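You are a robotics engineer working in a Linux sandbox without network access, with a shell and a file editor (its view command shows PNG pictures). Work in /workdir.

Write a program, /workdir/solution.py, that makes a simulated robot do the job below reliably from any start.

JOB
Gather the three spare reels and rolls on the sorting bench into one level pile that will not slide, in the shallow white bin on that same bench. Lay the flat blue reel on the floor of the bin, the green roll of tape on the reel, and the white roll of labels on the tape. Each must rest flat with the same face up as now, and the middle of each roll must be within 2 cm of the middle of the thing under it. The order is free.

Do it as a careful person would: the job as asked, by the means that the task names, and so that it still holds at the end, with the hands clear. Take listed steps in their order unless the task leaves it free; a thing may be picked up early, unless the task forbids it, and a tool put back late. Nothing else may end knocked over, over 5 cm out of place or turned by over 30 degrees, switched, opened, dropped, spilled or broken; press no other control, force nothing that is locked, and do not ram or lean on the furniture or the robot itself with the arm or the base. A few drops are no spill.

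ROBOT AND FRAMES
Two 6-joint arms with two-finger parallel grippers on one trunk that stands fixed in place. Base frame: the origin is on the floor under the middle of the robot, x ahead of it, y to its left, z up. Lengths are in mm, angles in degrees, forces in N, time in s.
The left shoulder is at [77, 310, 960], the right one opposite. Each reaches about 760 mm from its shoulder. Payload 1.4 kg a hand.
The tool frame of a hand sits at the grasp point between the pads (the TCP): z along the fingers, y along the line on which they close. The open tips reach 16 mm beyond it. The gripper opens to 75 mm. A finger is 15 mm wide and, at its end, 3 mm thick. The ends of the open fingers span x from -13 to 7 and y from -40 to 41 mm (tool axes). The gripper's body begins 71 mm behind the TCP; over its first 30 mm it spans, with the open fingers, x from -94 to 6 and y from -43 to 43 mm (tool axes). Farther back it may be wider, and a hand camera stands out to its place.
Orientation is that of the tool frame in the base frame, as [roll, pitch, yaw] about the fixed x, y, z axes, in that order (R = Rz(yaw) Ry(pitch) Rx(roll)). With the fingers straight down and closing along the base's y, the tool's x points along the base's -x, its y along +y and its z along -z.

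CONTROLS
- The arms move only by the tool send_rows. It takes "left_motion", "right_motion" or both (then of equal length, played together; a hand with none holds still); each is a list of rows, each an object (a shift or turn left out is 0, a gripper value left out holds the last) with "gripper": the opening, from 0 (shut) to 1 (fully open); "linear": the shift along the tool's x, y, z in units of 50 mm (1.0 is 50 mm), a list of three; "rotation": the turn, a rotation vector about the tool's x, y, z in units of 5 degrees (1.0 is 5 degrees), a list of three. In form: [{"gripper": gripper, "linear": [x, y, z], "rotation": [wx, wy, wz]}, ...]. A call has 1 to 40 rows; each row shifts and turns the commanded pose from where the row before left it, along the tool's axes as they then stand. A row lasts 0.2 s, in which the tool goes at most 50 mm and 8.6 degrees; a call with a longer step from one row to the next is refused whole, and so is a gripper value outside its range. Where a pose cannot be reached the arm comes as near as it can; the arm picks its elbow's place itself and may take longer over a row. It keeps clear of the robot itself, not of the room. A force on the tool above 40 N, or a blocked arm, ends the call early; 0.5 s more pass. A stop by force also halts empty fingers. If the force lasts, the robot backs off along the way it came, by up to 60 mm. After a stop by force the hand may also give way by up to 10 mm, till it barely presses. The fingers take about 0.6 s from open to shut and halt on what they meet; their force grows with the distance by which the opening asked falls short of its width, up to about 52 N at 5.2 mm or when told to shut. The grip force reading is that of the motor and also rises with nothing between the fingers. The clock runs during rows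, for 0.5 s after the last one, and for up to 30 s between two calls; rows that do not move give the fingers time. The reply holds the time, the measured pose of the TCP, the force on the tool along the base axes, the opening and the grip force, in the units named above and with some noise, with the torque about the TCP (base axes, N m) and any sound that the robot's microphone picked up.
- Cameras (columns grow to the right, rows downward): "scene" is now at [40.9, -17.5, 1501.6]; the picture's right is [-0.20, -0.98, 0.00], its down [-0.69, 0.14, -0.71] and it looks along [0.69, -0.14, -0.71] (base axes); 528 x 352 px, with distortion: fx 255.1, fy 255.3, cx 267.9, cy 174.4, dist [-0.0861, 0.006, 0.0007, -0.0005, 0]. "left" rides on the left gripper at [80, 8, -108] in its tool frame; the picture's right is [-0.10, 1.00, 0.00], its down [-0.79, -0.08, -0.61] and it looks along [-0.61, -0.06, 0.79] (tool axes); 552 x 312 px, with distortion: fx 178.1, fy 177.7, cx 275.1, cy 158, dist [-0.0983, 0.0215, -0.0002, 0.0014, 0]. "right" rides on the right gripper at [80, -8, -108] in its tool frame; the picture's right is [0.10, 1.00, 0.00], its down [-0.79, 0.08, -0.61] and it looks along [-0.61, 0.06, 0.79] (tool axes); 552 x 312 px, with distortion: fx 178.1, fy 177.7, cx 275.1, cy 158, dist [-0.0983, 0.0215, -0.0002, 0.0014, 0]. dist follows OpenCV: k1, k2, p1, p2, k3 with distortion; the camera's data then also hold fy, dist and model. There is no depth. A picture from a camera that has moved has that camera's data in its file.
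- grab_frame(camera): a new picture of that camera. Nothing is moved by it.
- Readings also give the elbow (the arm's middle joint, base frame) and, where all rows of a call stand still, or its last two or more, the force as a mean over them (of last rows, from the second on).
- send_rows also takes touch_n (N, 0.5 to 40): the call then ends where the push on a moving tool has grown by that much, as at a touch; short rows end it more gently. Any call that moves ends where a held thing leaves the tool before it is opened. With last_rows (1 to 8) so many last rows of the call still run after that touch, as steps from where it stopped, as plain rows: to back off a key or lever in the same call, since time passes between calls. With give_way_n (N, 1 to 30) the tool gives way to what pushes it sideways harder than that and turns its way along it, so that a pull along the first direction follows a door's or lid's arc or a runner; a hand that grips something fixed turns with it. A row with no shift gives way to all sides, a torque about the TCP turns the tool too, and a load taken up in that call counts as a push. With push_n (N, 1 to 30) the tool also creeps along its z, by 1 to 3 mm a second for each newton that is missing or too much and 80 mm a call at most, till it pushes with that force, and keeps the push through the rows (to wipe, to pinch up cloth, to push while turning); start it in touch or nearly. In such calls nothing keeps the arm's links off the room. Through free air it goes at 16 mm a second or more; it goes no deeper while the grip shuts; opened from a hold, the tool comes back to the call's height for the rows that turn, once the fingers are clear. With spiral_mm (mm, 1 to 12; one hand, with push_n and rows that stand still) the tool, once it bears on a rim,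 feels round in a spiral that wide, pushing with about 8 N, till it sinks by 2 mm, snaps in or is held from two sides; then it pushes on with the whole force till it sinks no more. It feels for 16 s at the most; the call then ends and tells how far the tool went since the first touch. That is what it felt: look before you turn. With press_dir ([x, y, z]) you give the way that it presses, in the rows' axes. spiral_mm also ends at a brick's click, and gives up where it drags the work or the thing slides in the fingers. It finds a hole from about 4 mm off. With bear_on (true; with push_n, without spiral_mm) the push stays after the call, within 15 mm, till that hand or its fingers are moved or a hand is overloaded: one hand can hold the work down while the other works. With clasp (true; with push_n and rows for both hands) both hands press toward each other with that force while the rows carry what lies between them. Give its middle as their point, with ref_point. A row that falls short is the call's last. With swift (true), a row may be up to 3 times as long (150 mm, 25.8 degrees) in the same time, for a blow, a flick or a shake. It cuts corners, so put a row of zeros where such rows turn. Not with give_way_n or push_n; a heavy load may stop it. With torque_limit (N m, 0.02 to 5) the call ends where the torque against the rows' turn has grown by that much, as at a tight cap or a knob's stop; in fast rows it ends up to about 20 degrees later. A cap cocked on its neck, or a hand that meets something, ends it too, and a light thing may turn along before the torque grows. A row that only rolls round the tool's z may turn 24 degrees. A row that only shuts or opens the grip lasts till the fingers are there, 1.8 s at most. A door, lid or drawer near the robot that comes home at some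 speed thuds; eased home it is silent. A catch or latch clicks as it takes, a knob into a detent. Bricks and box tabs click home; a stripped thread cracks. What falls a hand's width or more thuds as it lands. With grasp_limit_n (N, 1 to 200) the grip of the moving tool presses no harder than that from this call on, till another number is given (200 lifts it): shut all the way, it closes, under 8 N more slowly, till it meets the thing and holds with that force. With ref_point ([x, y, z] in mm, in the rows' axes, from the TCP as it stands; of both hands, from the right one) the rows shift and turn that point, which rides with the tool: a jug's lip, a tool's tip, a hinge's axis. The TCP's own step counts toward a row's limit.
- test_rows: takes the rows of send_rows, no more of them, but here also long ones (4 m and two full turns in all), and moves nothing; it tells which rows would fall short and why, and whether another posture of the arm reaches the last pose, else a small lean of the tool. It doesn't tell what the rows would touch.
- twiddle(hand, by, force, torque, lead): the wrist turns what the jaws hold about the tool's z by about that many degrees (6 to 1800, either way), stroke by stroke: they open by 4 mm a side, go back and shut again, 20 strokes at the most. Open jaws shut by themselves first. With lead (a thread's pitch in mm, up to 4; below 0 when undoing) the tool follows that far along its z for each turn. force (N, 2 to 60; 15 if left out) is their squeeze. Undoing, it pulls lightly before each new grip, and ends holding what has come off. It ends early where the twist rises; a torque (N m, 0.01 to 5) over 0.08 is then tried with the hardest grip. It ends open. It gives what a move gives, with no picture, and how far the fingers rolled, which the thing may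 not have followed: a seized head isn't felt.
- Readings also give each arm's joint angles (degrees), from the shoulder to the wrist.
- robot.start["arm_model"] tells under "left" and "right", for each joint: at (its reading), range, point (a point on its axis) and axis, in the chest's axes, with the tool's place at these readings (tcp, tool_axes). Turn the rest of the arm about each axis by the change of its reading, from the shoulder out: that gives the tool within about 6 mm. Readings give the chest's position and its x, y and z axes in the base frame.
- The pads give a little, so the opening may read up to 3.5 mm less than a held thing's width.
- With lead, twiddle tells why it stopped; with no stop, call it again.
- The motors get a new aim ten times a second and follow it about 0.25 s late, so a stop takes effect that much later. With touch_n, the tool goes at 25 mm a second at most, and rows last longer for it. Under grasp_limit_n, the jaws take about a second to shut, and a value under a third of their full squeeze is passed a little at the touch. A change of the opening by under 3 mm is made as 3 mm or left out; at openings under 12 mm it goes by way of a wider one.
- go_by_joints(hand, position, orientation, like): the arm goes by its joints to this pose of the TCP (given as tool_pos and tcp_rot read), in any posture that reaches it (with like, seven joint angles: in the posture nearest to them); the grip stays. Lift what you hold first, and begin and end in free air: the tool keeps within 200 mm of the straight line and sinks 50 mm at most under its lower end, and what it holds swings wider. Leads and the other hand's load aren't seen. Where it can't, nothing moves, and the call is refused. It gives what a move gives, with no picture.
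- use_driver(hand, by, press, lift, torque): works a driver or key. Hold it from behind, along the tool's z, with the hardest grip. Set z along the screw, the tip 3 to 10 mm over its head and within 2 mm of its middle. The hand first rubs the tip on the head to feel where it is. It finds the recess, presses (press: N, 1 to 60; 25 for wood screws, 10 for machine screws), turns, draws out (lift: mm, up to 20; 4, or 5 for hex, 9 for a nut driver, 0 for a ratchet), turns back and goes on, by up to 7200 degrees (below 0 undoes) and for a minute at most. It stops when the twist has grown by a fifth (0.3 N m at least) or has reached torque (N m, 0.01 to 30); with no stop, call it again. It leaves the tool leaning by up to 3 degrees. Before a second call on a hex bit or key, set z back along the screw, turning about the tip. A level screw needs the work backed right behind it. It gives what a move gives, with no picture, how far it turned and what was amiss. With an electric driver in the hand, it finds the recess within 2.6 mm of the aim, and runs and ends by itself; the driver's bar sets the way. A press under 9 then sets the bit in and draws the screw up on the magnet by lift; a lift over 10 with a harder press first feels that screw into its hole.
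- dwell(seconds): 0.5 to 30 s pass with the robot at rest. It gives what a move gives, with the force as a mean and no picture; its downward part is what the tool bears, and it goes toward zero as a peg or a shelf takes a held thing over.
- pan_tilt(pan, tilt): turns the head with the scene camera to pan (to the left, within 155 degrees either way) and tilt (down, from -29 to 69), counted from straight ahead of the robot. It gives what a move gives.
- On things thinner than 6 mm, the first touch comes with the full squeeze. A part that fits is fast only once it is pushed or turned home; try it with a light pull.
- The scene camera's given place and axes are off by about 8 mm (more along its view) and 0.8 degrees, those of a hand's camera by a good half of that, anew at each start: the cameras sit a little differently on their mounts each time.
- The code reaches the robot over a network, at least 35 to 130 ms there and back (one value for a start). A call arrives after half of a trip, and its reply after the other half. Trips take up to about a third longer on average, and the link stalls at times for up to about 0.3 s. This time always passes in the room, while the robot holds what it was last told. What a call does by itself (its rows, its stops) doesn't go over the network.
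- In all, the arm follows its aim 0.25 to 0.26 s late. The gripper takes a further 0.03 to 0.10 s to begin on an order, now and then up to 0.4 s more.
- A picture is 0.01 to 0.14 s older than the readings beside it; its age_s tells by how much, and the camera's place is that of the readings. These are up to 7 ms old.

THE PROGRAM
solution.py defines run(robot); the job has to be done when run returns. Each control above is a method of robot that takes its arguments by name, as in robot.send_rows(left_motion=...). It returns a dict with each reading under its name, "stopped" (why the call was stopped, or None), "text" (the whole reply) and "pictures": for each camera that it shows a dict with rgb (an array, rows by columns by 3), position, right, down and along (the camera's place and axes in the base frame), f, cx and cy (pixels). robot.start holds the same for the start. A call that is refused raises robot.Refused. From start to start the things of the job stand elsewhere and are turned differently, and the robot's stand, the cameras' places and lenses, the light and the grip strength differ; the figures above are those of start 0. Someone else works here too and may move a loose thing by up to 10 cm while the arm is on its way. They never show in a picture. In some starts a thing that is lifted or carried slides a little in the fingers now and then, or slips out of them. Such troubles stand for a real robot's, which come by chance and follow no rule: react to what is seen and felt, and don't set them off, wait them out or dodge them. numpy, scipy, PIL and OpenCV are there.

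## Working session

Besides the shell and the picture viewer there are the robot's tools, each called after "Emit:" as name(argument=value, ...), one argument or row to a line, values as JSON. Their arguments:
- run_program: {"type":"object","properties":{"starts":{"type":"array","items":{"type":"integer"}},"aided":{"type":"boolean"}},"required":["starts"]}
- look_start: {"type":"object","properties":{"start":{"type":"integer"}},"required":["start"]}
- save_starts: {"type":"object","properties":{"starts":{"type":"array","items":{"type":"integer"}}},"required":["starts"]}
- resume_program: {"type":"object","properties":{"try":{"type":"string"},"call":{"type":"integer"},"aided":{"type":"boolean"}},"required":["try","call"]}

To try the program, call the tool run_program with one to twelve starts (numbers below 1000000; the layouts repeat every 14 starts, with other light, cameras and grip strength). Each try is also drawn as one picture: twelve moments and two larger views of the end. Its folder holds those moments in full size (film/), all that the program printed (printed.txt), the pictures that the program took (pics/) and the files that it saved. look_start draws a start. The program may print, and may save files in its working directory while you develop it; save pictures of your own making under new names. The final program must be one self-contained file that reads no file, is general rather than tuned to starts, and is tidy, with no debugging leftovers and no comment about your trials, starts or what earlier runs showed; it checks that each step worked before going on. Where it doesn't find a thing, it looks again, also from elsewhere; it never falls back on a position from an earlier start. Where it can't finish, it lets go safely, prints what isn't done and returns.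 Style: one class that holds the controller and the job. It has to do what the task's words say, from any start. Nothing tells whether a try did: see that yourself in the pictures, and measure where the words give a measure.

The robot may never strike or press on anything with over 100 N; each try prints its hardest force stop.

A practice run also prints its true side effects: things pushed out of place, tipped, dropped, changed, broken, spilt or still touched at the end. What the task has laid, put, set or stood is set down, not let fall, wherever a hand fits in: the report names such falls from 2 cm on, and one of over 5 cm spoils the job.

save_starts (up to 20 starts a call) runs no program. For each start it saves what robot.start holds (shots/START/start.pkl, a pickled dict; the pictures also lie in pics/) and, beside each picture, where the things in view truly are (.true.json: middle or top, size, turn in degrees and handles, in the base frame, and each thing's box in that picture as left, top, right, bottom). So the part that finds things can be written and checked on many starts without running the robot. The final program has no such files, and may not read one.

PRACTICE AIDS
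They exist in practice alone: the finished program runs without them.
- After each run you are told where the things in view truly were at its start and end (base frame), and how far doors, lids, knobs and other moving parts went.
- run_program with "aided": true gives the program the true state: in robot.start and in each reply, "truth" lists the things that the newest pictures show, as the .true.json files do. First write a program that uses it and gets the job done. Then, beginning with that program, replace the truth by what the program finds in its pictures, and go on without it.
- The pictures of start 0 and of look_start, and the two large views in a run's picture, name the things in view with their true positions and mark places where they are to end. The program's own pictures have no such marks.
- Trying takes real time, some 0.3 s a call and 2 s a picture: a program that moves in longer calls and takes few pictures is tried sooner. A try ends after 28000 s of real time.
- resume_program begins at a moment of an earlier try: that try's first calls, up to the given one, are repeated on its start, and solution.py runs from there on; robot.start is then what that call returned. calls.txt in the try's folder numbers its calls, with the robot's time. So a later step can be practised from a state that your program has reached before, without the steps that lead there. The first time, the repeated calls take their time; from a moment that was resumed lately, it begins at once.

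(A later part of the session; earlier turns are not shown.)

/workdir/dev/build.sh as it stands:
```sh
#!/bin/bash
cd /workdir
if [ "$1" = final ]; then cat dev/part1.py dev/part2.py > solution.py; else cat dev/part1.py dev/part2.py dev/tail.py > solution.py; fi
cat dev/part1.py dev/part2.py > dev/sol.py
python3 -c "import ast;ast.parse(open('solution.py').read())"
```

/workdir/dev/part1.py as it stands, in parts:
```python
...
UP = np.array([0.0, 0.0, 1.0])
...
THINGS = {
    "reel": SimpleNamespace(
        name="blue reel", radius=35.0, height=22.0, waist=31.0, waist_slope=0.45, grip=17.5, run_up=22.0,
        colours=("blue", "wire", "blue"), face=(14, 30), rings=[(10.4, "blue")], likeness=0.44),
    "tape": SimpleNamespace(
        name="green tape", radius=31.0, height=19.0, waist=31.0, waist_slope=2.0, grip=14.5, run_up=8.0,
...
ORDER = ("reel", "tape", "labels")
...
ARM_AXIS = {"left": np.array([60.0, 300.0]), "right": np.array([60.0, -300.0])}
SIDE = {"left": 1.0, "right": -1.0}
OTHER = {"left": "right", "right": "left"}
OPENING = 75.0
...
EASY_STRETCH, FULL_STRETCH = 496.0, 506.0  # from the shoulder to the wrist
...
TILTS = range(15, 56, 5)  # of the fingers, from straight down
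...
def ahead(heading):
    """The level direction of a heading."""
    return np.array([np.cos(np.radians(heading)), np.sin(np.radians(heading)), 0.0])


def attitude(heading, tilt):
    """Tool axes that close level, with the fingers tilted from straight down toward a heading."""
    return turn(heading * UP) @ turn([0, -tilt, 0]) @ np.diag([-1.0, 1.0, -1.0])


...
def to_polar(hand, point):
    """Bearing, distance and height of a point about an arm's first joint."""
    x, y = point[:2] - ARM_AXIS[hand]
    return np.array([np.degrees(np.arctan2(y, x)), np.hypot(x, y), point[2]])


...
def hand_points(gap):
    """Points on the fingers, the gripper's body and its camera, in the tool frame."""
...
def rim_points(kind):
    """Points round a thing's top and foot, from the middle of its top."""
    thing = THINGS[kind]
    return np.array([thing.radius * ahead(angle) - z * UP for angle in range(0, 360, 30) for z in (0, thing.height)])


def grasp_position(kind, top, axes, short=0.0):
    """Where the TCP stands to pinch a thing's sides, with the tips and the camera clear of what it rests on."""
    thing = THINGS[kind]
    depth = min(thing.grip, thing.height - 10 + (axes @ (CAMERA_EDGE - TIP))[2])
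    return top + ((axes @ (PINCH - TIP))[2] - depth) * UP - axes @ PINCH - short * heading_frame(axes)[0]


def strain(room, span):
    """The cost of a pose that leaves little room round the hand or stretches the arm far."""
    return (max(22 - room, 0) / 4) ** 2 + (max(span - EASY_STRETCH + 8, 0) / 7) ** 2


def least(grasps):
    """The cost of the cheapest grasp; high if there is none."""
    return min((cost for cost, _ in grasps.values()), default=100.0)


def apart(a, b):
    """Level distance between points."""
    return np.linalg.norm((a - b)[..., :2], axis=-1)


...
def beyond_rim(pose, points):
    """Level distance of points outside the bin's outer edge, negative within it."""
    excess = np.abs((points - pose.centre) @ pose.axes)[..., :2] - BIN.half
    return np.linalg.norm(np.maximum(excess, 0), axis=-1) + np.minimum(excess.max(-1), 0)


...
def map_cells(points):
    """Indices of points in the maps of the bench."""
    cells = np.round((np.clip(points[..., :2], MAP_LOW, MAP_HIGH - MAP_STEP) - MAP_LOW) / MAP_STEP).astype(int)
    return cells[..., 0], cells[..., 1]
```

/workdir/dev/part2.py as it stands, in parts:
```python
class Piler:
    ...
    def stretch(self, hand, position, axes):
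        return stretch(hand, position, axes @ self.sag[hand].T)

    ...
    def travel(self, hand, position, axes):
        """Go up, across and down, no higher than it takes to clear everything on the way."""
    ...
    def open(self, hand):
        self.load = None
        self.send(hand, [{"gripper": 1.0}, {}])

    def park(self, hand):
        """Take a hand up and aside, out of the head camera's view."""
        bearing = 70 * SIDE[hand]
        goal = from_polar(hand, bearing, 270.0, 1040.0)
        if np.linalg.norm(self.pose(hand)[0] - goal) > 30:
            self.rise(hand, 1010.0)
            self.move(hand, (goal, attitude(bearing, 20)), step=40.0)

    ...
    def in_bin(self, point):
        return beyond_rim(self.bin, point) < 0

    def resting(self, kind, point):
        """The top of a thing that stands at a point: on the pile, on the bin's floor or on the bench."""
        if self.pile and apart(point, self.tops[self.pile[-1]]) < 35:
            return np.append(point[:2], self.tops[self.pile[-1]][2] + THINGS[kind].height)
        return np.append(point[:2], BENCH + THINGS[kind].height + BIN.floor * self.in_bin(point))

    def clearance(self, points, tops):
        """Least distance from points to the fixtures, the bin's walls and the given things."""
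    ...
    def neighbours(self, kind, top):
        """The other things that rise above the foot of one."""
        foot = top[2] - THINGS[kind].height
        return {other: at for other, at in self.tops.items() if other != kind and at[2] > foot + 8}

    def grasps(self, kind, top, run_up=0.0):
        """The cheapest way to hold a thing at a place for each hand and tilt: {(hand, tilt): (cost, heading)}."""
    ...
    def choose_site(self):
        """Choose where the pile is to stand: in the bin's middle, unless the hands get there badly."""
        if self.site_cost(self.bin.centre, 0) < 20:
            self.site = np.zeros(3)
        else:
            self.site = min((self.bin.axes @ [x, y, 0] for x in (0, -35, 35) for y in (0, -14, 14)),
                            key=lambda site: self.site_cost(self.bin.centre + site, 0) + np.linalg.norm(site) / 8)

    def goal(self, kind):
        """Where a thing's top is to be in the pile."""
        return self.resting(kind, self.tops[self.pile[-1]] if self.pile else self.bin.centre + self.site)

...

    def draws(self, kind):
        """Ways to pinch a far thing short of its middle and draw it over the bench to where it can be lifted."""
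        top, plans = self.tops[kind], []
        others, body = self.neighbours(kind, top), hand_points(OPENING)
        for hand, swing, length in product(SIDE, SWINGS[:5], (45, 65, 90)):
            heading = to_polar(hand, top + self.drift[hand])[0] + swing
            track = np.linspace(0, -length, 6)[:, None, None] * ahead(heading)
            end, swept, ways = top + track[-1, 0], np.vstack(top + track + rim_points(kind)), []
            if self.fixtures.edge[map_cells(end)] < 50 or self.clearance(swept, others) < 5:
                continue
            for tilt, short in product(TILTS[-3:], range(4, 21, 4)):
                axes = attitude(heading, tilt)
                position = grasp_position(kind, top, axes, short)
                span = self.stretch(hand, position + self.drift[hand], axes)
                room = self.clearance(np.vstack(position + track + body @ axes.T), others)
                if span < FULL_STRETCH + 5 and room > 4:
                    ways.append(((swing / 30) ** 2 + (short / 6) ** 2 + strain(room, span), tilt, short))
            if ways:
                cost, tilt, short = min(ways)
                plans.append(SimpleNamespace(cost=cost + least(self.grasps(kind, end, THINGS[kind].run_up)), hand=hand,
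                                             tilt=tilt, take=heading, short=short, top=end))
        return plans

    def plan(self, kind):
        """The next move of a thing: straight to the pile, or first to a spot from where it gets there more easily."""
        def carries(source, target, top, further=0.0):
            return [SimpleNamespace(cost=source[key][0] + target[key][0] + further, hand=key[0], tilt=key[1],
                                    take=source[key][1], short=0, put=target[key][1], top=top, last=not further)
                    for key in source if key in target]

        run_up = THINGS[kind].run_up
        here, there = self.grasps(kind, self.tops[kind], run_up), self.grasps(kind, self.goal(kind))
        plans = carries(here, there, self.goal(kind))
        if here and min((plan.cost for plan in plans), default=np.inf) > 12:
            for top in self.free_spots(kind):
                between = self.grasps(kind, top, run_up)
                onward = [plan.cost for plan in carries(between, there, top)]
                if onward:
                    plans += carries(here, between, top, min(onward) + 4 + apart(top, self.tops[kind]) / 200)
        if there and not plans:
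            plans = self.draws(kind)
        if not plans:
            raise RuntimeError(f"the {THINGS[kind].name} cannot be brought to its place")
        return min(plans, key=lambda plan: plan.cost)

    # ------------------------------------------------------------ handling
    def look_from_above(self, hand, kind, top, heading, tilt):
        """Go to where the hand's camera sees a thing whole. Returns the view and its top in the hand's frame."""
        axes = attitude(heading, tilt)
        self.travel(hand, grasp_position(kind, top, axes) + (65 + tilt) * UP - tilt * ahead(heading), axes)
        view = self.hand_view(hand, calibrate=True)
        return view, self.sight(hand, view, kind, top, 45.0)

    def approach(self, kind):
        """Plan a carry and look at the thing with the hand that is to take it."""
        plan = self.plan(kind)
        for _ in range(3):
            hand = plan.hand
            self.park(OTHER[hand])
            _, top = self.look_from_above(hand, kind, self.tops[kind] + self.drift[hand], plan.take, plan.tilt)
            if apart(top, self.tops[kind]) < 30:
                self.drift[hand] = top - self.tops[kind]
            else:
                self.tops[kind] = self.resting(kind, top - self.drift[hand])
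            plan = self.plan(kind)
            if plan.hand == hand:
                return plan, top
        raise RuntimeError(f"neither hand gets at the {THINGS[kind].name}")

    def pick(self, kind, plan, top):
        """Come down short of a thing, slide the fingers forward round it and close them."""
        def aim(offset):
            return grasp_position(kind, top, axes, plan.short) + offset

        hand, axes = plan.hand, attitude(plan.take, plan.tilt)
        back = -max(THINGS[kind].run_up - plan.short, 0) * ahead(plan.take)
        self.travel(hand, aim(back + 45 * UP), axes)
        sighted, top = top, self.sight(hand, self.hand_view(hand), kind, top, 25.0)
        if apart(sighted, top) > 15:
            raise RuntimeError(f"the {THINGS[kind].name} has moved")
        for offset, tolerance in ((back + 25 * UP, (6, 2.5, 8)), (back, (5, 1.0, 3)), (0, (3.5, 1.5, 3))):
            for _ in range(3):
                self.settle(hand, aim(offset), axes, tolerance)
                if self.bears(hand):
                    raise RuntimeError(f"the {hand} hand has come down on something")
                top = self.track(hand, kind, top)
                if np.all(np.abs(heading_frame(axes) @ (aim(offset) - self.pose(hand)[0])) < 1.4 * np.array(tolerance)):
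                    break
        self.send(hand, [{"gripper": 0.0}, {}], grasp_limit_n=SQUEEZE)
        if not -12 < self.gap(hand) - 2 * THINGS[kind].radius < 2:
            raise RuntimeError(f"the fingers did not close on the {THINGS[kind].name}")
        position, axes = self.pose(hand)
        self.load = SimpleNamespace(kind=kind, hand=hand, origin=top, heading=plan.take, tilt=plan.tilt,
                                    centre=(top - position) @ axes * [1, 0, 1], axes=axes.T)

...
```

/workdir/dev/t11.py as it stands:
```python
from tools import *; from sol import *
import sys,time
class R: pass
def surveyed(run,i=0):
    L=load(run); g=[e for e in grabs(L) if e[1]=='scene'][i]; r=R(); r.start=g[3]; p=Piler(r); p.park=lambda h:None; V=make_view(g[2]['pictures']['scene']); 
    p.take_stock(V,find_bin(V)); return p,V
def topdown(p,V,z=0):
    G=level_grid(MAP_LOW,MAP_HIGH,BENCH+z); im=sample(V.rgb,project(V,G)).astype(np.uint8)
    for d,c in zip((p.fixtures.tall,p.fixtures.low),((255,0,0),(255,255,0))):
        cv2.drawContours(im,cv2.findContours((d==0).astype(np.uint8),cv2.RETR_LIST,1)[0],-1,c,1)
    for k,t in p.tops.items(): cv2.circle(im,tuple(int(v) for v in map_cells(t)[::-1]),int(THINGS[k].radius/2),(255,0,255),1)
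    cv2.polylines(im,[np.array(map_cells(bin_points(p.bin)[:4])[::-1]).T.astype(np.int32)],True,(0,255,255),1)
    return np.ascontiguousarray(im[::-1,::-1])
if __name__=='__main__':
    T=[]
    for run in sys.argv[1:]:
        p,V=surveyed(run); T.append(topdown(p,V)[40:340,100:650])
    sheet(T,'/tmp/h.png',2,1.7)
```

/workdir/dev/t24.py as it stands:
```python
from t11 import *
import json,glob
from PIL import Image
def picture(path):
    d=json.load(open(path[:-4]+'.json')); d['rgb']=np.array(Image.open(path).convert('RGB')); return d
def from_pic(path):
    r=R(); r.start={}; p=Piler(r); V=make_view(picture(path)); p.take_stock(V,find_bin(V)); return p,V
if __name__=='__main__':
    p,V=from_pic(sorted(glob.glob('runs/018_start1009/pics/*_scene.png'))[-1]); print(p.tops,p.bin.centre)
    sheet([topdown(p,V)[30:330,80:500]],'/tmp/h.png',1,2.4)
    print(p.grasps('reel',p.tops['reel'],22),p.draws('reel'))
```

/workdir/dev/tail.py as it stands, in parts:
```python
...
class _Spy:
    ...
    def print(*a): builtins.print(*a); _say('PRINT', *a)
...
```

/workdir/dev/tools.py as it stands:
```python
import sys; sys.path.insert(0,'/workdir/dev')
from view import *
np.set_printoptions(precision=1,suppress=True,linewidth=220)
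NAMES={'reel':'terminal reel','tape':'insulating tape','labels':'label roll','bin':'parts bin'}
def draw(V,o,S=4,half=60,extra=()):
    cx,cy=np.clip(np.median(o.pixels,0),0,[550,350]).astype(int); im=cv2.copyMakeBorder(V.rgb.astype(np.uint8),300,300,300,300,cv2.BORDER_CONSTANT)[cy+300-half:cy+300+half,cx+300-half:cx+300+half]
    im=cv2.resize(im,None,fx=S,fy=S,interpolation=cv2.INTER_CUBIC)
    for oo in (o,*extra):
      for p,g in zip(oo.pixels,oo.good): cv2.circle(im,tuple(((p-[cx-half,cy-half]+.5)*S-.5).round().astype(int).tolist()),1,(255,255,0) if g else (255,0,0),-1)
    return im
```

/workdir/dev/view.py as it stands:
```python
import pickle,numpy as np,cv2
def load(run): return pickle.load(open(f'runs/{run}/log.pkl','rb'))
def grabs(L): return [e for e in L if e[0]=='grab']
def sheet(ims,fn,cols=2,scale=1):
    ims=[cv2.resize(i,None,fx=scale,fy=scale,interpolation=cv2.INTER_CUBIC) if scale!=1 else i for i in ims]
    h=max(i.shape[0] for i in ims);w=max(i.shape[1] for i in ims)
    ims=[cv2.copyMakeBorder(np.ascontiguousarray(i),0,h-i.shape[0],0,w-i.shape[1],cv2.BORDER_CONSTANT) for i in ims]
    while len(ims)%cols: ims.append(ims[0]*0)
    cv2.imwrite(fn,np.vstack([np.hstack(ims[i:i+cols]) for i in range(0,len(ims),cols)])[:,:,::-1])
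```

```bash
cd /workdir; python3 - <<'EOF'
def rep(a,b):
    global s
    assert s.count(a)==1,(a,s.count(a)); s=s.replace(a,b)
p='dev/part2.py'; s=open(p).read()
a=s.index("    def draws(self, kind):"); b=s.index("    def plan(self, kind):")
s=s[:a]+'''    def pinches(self, kind, hand, heading, track):
        """Ways to pinch a thing short of its middle and follow a track with it: [(cost, tilt, short)]."""
        top, body, ways = self.tops[kind], hand_points(OPENING), []
        for tilt, short in product(TILTS[-4:], range(4, 21, 4)):
            axes = attitude(heading, tilt)
            position = grasp_position(kind, top, axes, short)
            span = self.stretch(hand, position + self.drift[hand], axes)
            if span < FULL_STRETCH + 5:
                room = self.clearance(np.vstack(position + track + body @ axes.T), self.neighbours(kind, top))
                if room > 4:
                    ways.append(((short / 6) ** 2 + strain(room, span), tilt, short))
        return ways

    def draws(self, kind):
        """Plans that draw a thing over the bench to where it can be lifted."""
        top, plans = self.tops[kind], []
        for hand, swing, length in product(SIDE, range(-60, 61, 10), (45, 65, 90)):
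            heading = to_polar(hand, top + self.drift[hand])[0] + swing
            track = np.linspace(0, -length, 6)[:, None, None] * ahead(heading)
            end, swept = top + track[-1, 0], np.vstack(top + track + rim_points(kind))
            if self.fixtures.edge[map_cells(end)] < 50 or self.clearance(swept, self.neighbours(kind, top)) < 5:
                continue
            ways = self.pinches(kind, hand, heading, track)
            if ways:
                cost, tilt, short = min(ways)
                cost += (swing / 30) ** 2 + least(self.grasps(kind, end, THINGS[kind].run_up))
                plans.append(SimpleNamespace(cost=cost, hand=hand, tilt=tilt, take=heading, short=short, top=end))
        return plans

'''+s[b:]
rep('''        """The next move of a thing: straight to the pile, or first to a spot from where it gets there more easily."""
''','''        """A thing's next move, if it has one: to the pile, or first to a spot from where it gets there more easily."""
''')
rep('''        if not plans:
            raise RuntimeError(f"the {THINGS[kind].name} cannot be brought to its place")
        return min(plans, key=lambda plan: plan.cost)
''','''        return min(plans, key=lambda plan: plan.cost, default=None)
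''')
rep('''        self.travel(hand, grasp_position(kind, top, axes) + (65 + tilt) * UP - tilt * ahead(heading), axes)
''','''        position = grasp_position(kind, top, axes) + (65 + tilt) * UP - tilt * ahead(heading)
        while self.clearance(position - self.drift[hand] + hand_points(OPENING) @ axes.T, self.tops) < 12:
            position = position + 10 * UP
        self.travel(hand, position, axes)
''')
a=s.index("    def approach(self, kind):"); b=s.index("    def pick(self, kind, plan, top):")
s=s[:a]+'''    def approach(self, kind):
        """Plan a move and look at the thing with the hand that is to take it; with no plan, with the nearer hand."""
        plan = self.plan(kind)
        for _ in range(3):
            if plan:
                hand, heading, tilt = plan.hand, plan.take, plan.tilt
            else:
                hand = min(SIDE, key=lambda hand: apart(ARM_AXIS[hand], self.tops[kind][:2]))
                heading, tilt = to_polar(hand, self.tops[kind])[0], 45
            self.park(OTHER[hand])
            _, top = self.look_from_above(hand, kind, self.tops[kind] + self.drift[hand], heading, tilt)
            if apart(top, self.tops[kind]) < 30:
                self.drift[hand] = top - self.tops[kind]
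            else:
                self.tops[kind] = self.resting(kind, top - self.drift[hand])
            plan = self.plan(kind)
            if not plan:
                break
            if plan.hand == hand:
                return plan, top
        raise RuntimeError(f"the {THINGS[kind].name} cannot be brought to its place")

'''+s[b:]
open(p,'w').write(s)
EOF
dev/build.sh; cat > dev/t28.py <<'EOF'
"""where a thing could not be taken: t28.py run kind [radius]"""
from t11 import *
import time
T=[]
for arg in sys.argv[2:]:
    run,kind=arg.split(':'); p,V=surveyed(run); p.choose_site(); im=topdown(p,V)[::-1,::-1].copy(); t0=p.tops[kind].copy(); n=bad=0
    for k in ORDER[:ORDER.index(kind)]: p.tops[k]=p.goal(k); p.pile.append(k)
    for d in np.mgrid[-110:111:20,-110:111:20].reshape(2,-1).T:
        if np.hypot(*d)>112: continue
        t=p.tops[kind]=t0+[*d,0]
        if p.fixtures.edge[map_cells(t)]<40 or p.in_bin(t) or p.clearance(t+rim_points(kind),p.neighbours(kind,t))<6 or p.fixtures.low[map_cells(t)]<10: continue
        ok=2 if p.grasps(kind,t,THINGS[kind].run_up) else 1 if p.draws(kind) else 0; n+=1; bad+=ok==0
        cv2.circle(im,tuple(int(v) for v in map_cells(t)[::-1]),2,[(255,0,0),(255,255,0),(255,255,255)][ok],-1)
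    print(arg,n,bad,flush=True); im=np.ascontiguousarray(im[::-1,::-1]); r,c=map_cells(t0); r,c=im.shape[0]-r,im.shape[1]-c
    T.append(cv2.copyMakeBorder(im,100,100,100,100,0)[r+10:r+190,c+10:c+190].copy())
sheet(T,sys.argv[1],4,1.9)
EOF
python3 dev/t24.py | tail -1 | cut -c1-600
(timeout 500 python3 dev/t28.py /tmp/h1.png 012_start29:reel 016_start28:reel 016_start35:reel 016_start38:reel 016_start40:reel 016_start36:tape 016_start32:tape 016_start31:tape & timeout 500 python3 dev/t28.py /tmp/h2.png 012_start29:labels 016_start28:labels 016_start30:labels 016_start34:labels 012_start41:labels 016_start39:labels 016_start36:labels 016_start31:labels; wait); python3 -c "
import cv2,numpy as np; cv2.imwrite('/tmp/h.png',np.vstack([cv2.imread('/tmp/h1.png'),cv2.imread('/tmp/h2.png')]))"
```

```text
{} [namespace(cost=np.float64(38.16429973636823), hand='left', tilt=55, take=np.float64(36.09932941339625), short=12, top=array([670.6, 229.4, 842. ])), namespace(cost=np.float64(29.587777973281014), hand='left', tilt=55, take=np.float64(36.09932941339625), short=12, top=array([654.4, 217.6, 842. ])), namespace(cost=np.float64(24.15546865301536), hand='left', tilt=55, take=np.float64(36.09932941339625), short=12, top=array([634.2, 202.9, 842. ]))]
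012_start29:labels 62 1
016_start28:labels 61 0
016_start30:labels 49 0
012_start29:reel 81 29
016_start34:labels 23 4
016_start28:reel 60 0
016_start35:reel 79 0
012_start41:labels 62 1
016_start38:reel 52 0
016_start39:labels 48 3
016_start40:reel 66 0
016_start36:tape 63 0
016_start36:labels 80 0
016_start32:tape 65 0
016_start31:labels 37 0
016_start31:tape 34 0
```

View /tmp/h.png

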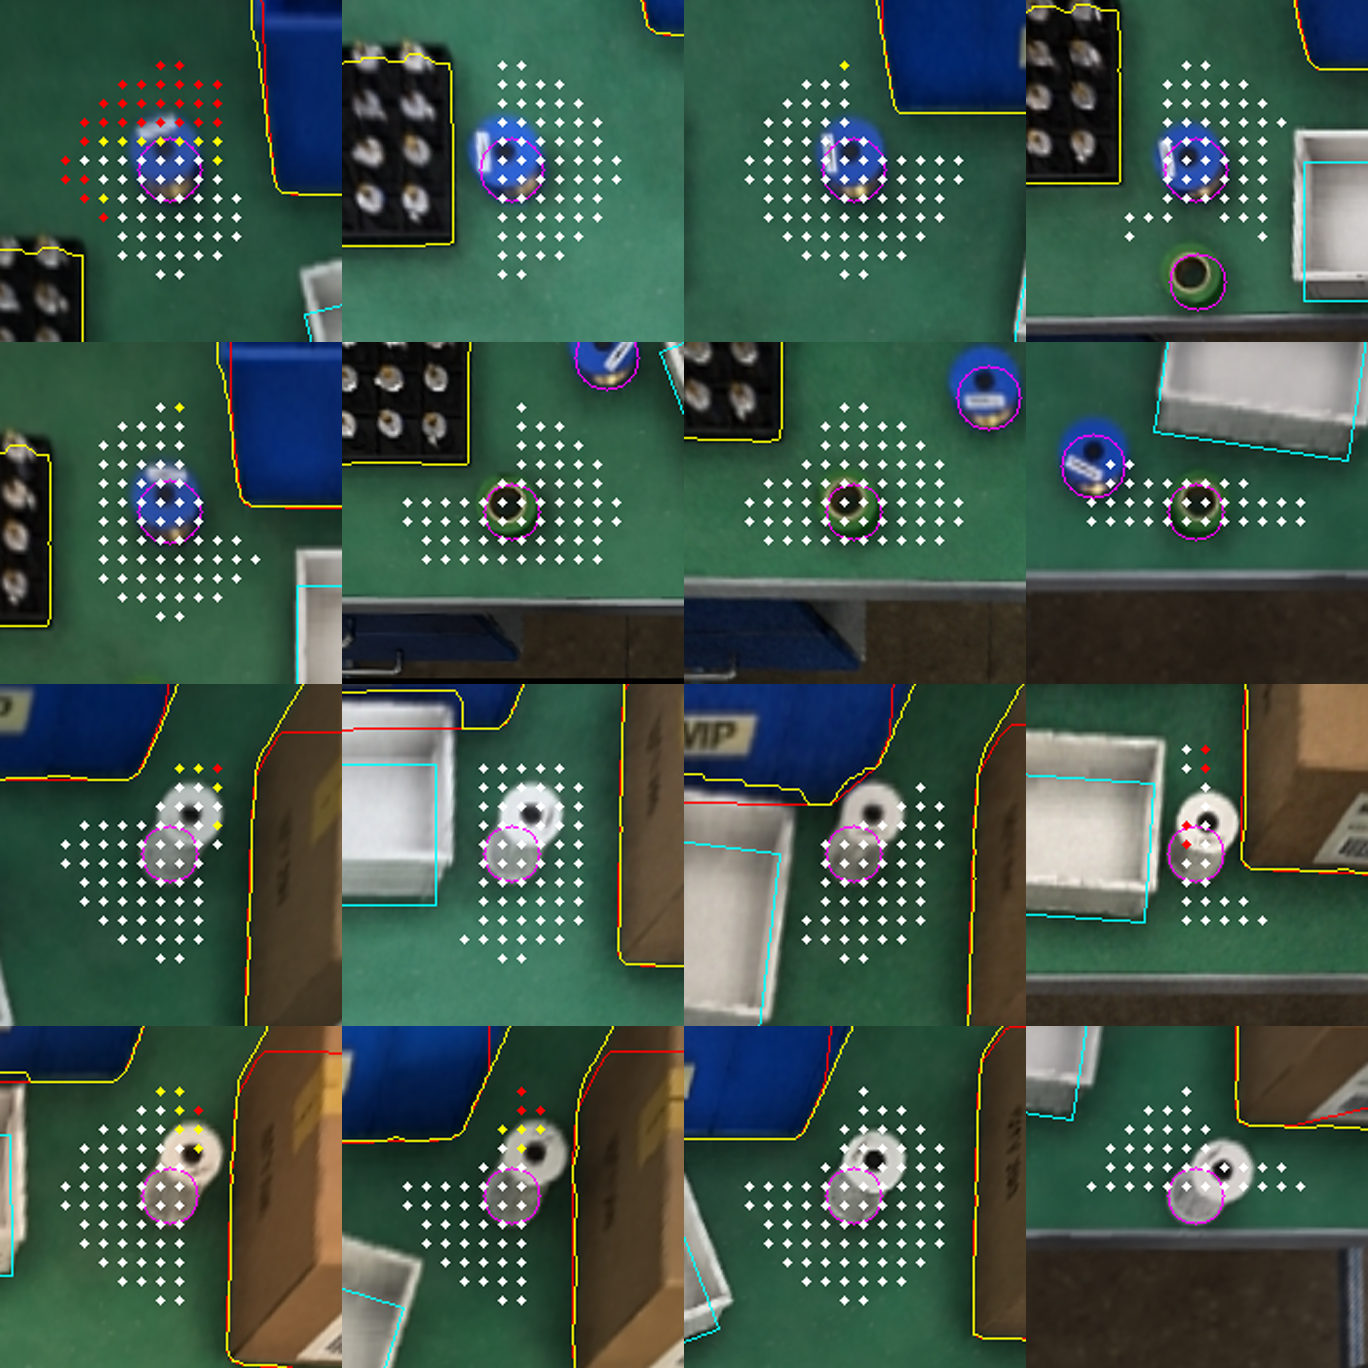

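```bash
cd /workdir; cat > dev/t29.py <<'EOF'
from t24 import *
files=[f for s in (6,20,34,1014) for f in sorted(glob.glob(f'runs/*_start{s}/pics/*_scene.png')) if f.split('/')[-1][:3] in ('004','005','006')]
for f in files:
    try: p,V=from_pic(f)
    except Exception as e: continue
    if 'labels' not in p.tops: continue
    p.choose_site()
    for k in ORDER[:2]: p.tops[k]=p.goal(k); p.pile.append(k)
    t=p.tops['labels']; g=p.grasps('labels',t,8.)
    out=[]
    for (h,tilt),(c,hd) in sorted(g.items(),key=lambda x:x[1][0])[:4]:
        A=attitude(hd,tilt); P=grasp_position('labels',t,A)+hand_points(75)@A.T
        out.append('%s%d h%.0f c%.0f r%.1f'%(h[0],tilt,hd,c,p.clearance(np.vstack([P,P-8*ahead(hd)]),p.neighbours('labels',t))))
    print(f.split('/')[1],'gap bin %.0f carton %.0f'%(beyond_rim(p.bin,t)-30,p.fixtures.tall[map_cells(t)]-30),len(g),out)
EOF
python3 dev/t29.py
```

```text
007_start6 gap bin 16 carton 20 5 ['r25 h-76 c22 r8.6', 'r30 h-76 c25 r7.1', 'r20 h-76 c27 r5.3', 'r35 h-76 c28 r5.8']
008_start6 gap bin 16 carton 20 5 ['r25 h-76 c22 r8.4', 'r30 h-76 c25 r6.9', 'r20 h-76 c27 r5.3', 'r35 h-76 c29 r5.5']
014_start6 gap bin 16 carton 20 5 ['r25 h-76 c22 r8.6', 'r30 h-76 c25 r7.1', 'r20 h-76 c27 r5.3', 'r35 h-76 c28 r5.8']
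015_start6 gap bin 16 carton 20 5 ['r25 h-76 c22 r8.4', 'r30 h-76 c25 r6.9', 'r20 h-76 c27 r5.3', 'r35 h-76 c29 r5.5']
017_start6 gap bin 16 carton 20 5 ['r25 h-76 c22 r8.6', 'r30 h-76 c25 r7.1', 'r20 h-76 c27 r5.3', 'r35 h-76 c28 r5.8']
013_start20 gap bin 22 carton 22 4 ['r30 h-77 c17 r12.1', 'r25 h-77 c19 r10.5', 'r20 h-62 c25 r5.3', 'r35 h-62 c27 r4.9']
016_start34 gap bin 18 carton 18 5 ['r25 h-76 c19 r10.5', 'r30 h-76 c21 r9.1', 'r35 h-76 c24 r7.8', 'r20 h-61 c27 r4.1']
```

Emit:
resume_program(
  try="018_start1009",
  call=39,
  aided=true,
)

```text
start 1009: the program ran to its end; ended at 283 s after 196 calls; force stops 0; side effects: none; picture: runs/019_start1009/film.png
truly, at the start (base frame, mm): terminal reel middle [739.0, 194.0, 831.0], turned 111.0 degrees; parts bin middle [510.0, -44.0, 845.0], turned 14.0 degrees; insulating tape middle [480.0, 179.0, 829.0], turned 87.0 degrees; label roll middle [637.0, -314.0, 842.0], turned -129.0 degrees; pinion motor middle [492.0, 493.0, 841.0], turned 64.0 degrees; pinion motor middle [488.0, 446.0, 841.0], turned 158.0 degrees; pinion motor middle [492.0, 402.0, 841.0], turned 57.0 degrees; pinion motor middle [493.0, 354.0, 841.0], turned 27.0 degrees; pinion motor middle [539.0, 490.0, 841.0], turned -58.0 degrees; pinion motor middle [538.0, 446.0, 841.0], turned 46.0 degrees; pinion motor middle [488.0, 309.0, 841.0], turned 166.0 degrees; pinion motor middle [536.0, 401.0, 841.0], turned 131.0 degrees; pinion motor middle [537.0, 355.0, 841.0], turned 96.0 degrees; parts tray middle [560.0, 400.0, 828.0], turned -90.0 degrees; pinion motor middle [582.0, 491.0, 841.0], turned -145.0 degrees; pinion motor middle [583.0, 448.0, 841.0], turned 117.0 degrees
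truly, at the end (base frame, mm): terminal reel middle [508.0, -45.0, 835.0], turned 19.0 degrees; parts bin middle [510.0, -44.0, 845.0], turned 14.0 degrees; insulating tape middle [509.0, -46.0, 855.0], turned 64.0 degrees; label roll middle [509.0, -46.0, 887.0], turned -99.0 degrees; pinion motor middle [482.0, 495.0, 841.0], turned 52.0 degrees; pinion motor middle [468.0, 450.0, 841.0], turned 146.0 degrees; pinion motor middle [463.0, 406.0, 841.0], turned 45.0 degrees; pinion motor middle [454.0, 358.0, 841.0], turned 15.0 degrees; pinion motor middle [440.0, 315.0, 841.0], turned 154.0 degrees; pinion motor middle [527.0, 482.0, 841.0], turned -70.0 degrees; pinion motor middle [517.0, 440.0, 841.0], turned 34.0 degrees
Trouble: the blue reel has moved.
Trouble: the blue reel cannot be brought to its place.
Trouble: the left hand has come down on something.
The pile is in the white bin.
time 283.4 pics 47 calls 196
```

```bash
cd /workdir; python3 dev/brief.py '019*'; awk '/^carry reel/{exit} {print}' runs/019_start1009/trace.txt | grep -v "fit 75\|park\|rise\|^ *track\|^ *sight \|fit bin" | sed 's/ tape\[.*//' | cut -c1-150 | head -120; python3 - <<'EOF'
import sys; sys.path.insert(0,'dev')
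from tools import *
prev=None
for e in load('019_start1009'):
    if e[0]=='grab' and 'parts tray' in e[4] and e[4]['parts tray']['centre']!=prev: prev=e[4]['parts tray']['centre']; print(e[5],prev,e[4]['parts tray']['yaw'])
EOF
```

```text
1009 DRl55 c40 n3 | !blue reel has moved. | !blue reel cannot be brought to its | DRl55 c32 n35 | Rl40 c13 n21 | !left hand has come down on somethi | Rl35 c10 n21 [-1 -2 h+3] a2/2 | Tl35 c5 n22 [+1 -0 h+2] a2/2 | Lr30 c4 n22 [+0 +0 h-0] a2/2
recover
survey
  #2 PIC 1 scene reel[715. 266. 831.] t0
  fit reel q0.62 [706.9 256.1 841.8] moved [ 0.3  0.  -0.1] n [0.2 0.1]
  fit tape q0.62 [473.2 171.2 839.1] moved [ 0. -0.  0.] n [-0.1 -0. ]
  fit labels q1.00 [ 629.3 -320.5  864.6] moved [ 0.2 -0.1 -0.2] n [ 0.1 -0. ]
  fit labels q0.43 [726.1 -87.3 865. ] moved [-0. -0. -0.] n [ 0. -0.]
choose_site
approach reel
  plan reel
    => {cost=28.1 hand=left tilt=55 take=36.1 short=16 top=[634.2 203.  842. ]}
  look_from_above left reel [706.9 256.1 842. ] 36.1 55
    travel left [654.5 217.9 966.4] R(h36 t55.0 r0.0)
      #3 t61.5 l 25 rows -> [649.2 215.5 971. ] F [ 1.  -0.7  0.6] gap 74.9 0.0 
    #4 PIC 2 left reel[715. 266. 831.] t0
    fit 74.9 q0.71 [ 6.4 -1.8 -3.5] moved [ 0.4  0.2 -3.5] n [0. 0.]
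      near reel q0.80 [714.5 272.4 828.7] n [3.8 0.7]
      => [723.7 274.1 834. ]
    => (view, [723.7 274.1 834. ])
  plan reel
    => {cost=39.6 hand=left tilt=55 take=37.8 short=20 top=[635.7 200.9 842. ]}
  => ({cost=39.6 hand=left tilt=55 take=37.8 short=20 top=[635.7 200.9 842. ]}, [723.7 274.1 834. ])
draw reel {cost=39.6 hand=left tilt=55 take=37.8 short=20 top=[635.7 200.9 842. ]} [723.7 274.1 834. ]
  pick reel {cost=39.6 hand=left tilt=55 take=37.8 short=20 top=[635.7 200.9 842. ]} [723.7 274.1 834. ]
    travel left [698.5 254.6 883.4] R(h38 t55.0 r0.0)
      #5 t63.4 l 5 rows -> [673.7 259.2 890.2] F [-10.5   2.2   0.1] gap 74.9 0.0 
    #6 PIC 3 left reel[715. 266. 831.] t0
      near reel q0.71 [723.1 272.5 833.2] n [-0.  -0.3]
      => [723.1 272.2 833.1]
    settle left [697.9 252.7 862.5] R(h38 t55.0 r0.0) (6, 2.5, 8)
      #7 t64.8 l 4 rows -> [693.2 252.6 846. ] F [ 5.1 -1.   0.6] gap 74.9 0.1 
      #8 t66.0 l 3 rows -> [698.9 252.1 865.1] F [-6.1  1.3 -0.5] gap 74.9 0.0 
      #9 PIC 4 left reel[715. 266. 831.] t0
      fit reel q0.20 [722.6 272.4 837.7] moved [-0.5  0.3  4.5] n [0.5 0. ]
      !! RuntimeError('the blue reel has moved')
    !! RuntimeError('the blue reel has moved')
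  !! RuntimeError('the blue reel has moved')
PRINT Trouble: the blue reel has moved.
recover
      #10 t68.7 l 10 rows -> [621.5 260.1 997.9] F [-3.5  1.9 -4.1] gap 74.9 0.1 
      #11 t69.6 l 2 rows -> [ 625.   257.9 1020.1] F [-1.3  0.8 -1.7] gap 74.9 0.1 
    #12 t74.8 l 23 rows -> [ 151.4  552.3 1038.6] F [1.8 5.  3.7] gap 74.9 0.2 
survey
  #14 PIC 5 scene reel[715. 266. 831.] t0
  fit reel q0.62 [706.8 255.9 841.9] moved [ 0.2  0.1 -0.1] n [0.2 0. ]
  fit tape q0.63 [473.1 171.4 839.1] moved [-0. -0.  0.] n [-0.1 -0. ]
  fit labels q1.00 [ 629.3 -320.5  864.6] moved [ 0.2 -0.1 -0.2] n [ 0.1 -0. ]
  fit labels q0.43 [725.9 -87.6 864.9] moved [-0.1 -0.1 -0. ] n [ 0. -0.]
choose_site
approach reel
  plan reel
    => {cost=39.6 hand=left tilt=55 take=37.7 short=20 top=[635.6 200.8 842. ]}
  look_from_above left reel [723.6 273.9 834. ] 37.7 55
    travel left [672.4 234.2 958.4] R(h38 t55.0 r0.0)
      #15 t82.2 l 24 rows -> [638.9 232.9 964.5] F [ 0.4 -0.4  0.8] gap 74.9 0.1 
    #16 PIC 6 left reel[715. 266. 831.] t0
    fit 74.9 q0.79 [ 7.  -1.9 -3.9] moved [-1.   0.1  4.1] n [0. 0.]
      near reel q0.81 [724.3 273.1 834.2] n [ 0.2 -0. ]
      => [724.9 273.1 834.5]
    => (view, [724.9 273.1 834.5])
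  plan reel
  !! RuntimeError('the blue reel cannot be brought to its place')
PRINT Trouble: the blue reel cannot be brought to its place.
recover
      #17 t83.8 l 4 rows -> [616.9 238.4 998.4] F [ 2.1 -0.6 -1.6] gap 74.9 0.2 
      #18 t84.8 l 2 rows -> [ 614.5  235.9 1009.7] F [ 0.4  0.6 -1.4] gap 74.9 0.0 
    #19 t90.2 l 24 rows -> [ 152.7  556.1 1039.2] F [1.1 3.3 1.3] gap 74.9 0.1 
survey
  #21 PIC 7 scene reel[715. 266. 831.] t0
  fit reel q0.61 [707.2 256.1 841.8] moved [ 0.2  0.2 -0.1] n [0.2 0. ]
  fit tape q0.66 [473.1 171.5 839. ] moved [ 0.  0. -0.] n [-0.  0.]
  fit labels q1.00 [ 629.4 -320.5  864.6] moved [ 0.2 -0.1 -0.2] n [ 0.1 -0. ]
  fit labels q0.43 [726.  -87.5 865. ] moved [-0.2 -0.1 -0. ] n [ 0. -0.]
choose_site
approach reel
  plan reel
  look_from_above left reel [725.2 273.3 834.5] -3.9 45
    travel left [671.9 276.9 943.3] R(h-4 t45.0 r0.0)
      #22 t97.2 l 23 rows -> [655.9 269.8 948. ] F [ 1.6 -0.1  1. ] gap 74.9 0.1 
    #23 PIC 8 left reel[715. 266. 831.] t0
    fit 74.9 q0.97 [ 7.  -1.8 -3.4] moved [1.  0.2 0.6] n [-0.  0.]
      near reel q0.87 [720.6 263.1 829.8] n [0.2 2.4]
      => [721.1 268.  829.9]
    => (view, [721.1 268.  829.9])
  plan reel
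    => {cost=31.9 hand=left tilt=55 take=37.2 short=16 top=[635.5 201.6 842. ]}
  => ({cost=31.9 hand=left tilt=55 take=37.2 short=16 top=[635.5 201.6 842. ]}, [721.1 268.  829.9])
draw reel {cost=31.9 hand=left tilt=55 take=37.2 short=16 top=[635.5 201.6 842. ]} [721.1 268.  829.9]
  pick reel {cost=31.9 hand=left tilt=55 take=37.2 short=16 top=[635.5 201.6 842. ]} [721.1 268.  829.9]
    travel left [695.7 248.8 879.3] R(h37 t55.0 r0.0)
      #24 t100.2 l 10 rows -> [679.7 250.4 887.1] F [-1.6  0.2  1.4] gap 74.9 0.0 
    #25 PIC 9 left reel[715. 266. 831.] t0
      near reel q0.67 [722.7 271.6 833.2] n [ 1.1 -2.4]
      => [723.8 269.3 833.1]
    settle left [698.4 250.1 862.5] R(h37 t55.0 r0.0) (6, 2.5, 8)
      #26 t101.6 l 4 rows -> [696.3 250.1 847.7] F [ 7.3 -1.   0. ] gap 74.9 0.0 
      #27 t102.6 l 2 rows -> [707.2 249.  891.7] F [-3.8  0.5  1.8] gap 74.9 0.1 
      #28 t103.9 l 4 rows -> [689.8 251.9 842.9] F [0.7 0.1 0.5] gap 74.9 0.0 
      #29 t105.1 l 3 rows -> [693.2 250.9 843.1] F [ 9.1 -1.2 -1.1] gap 74.9 0.2 
      #30 t106.3 l 3 rows -> [701.3 249.5 873.4] F [ 0.7  0.4 -1.4] gap 74.9 0.0 
      #31 PIC 10 left reel[715. 266. 831.] t0
      fit reel q0.56 [728.8 267.6 835.3] moved [ 5.  -1.7  2.2] n [-0.8  0.2]
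      => [728.2 267.8 835. ]
    settle left [702.9 248.5 839.4] R(h37 t55.0 r0.0) (5, 1.0, 3)
      #32 t107.7 l 4 rows -> [705.9 248.2 851.8] F [-2.3  0.7  0.3] gap 74.9 0.1 
      #33 t108.7 l 2 rows -> [704.3 247.8 841.8] F [-1.4  1.3  1.4] gap 74.9 0.0 
      #34 t109.7 l 2 rows -> [699.1 249.9 830.6] F [-16.4   4.7  -0.1] gap 74.9 0.1 
      #35 t110.7 l 2 rows -> [702.  248.7 834.2] F [3.  0.3 0. ] gap 74.9 0.0 
      #36 t111.6 l 2 rows -> [700.3 248.5 831.7] F [-5.7  1.3 -2. ] gap 74.9 0.0 
      #37 PIC 11 left reel[715. 266. 831.] t0
      fit reel q0.54 [725.9 268.  834.2] moved [-2.4  0.3 -0.8] n [-0.   0.1]
      => [725.9 268.  834.2]
    settle left [700.5 248.7 838.6] R(h37 t55.0 r0.0) (5, 1.0, 3)
      #38 t112.7 l 2 rows -> [702.4 248.5 840.4] F [-0.8 -0.2 -1.8] gap 74.9 0.0 
      #39 t113.6 l 2 rows -> [701.9 247.6 841.3] F [ 0.   0.3 -1.1] gap 74.9 0.1 
      #40 t114.6 l 2 rows -> [701.2 248.3 840.8] F [ 1.4  0.2 -0.9] gap 74.9 0.1 
      #41 PIC 12 left reel[715. 266. 831.] t0
      fit reel q0.72 [730.6 271.1 831.2] moved [ 4.7  3.1 -3. ] n [1.7 1.4]
      => [730.8 271.3 832.6]
    settle left [710.3 255.7 837. ] R(h37 t55.0 r0.0) (3.5, 1.5, 3)
2 [560.0, 400.0, 828.0] -90.0
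16 [531.0, 385.0, 828.0] -102.0
22 [530.0, 386.0, 828.0] -103.0
23 [530.0, 387.0, 828.0] -103.0
24 [529.0, 390.0, 828.0] -102.0
```

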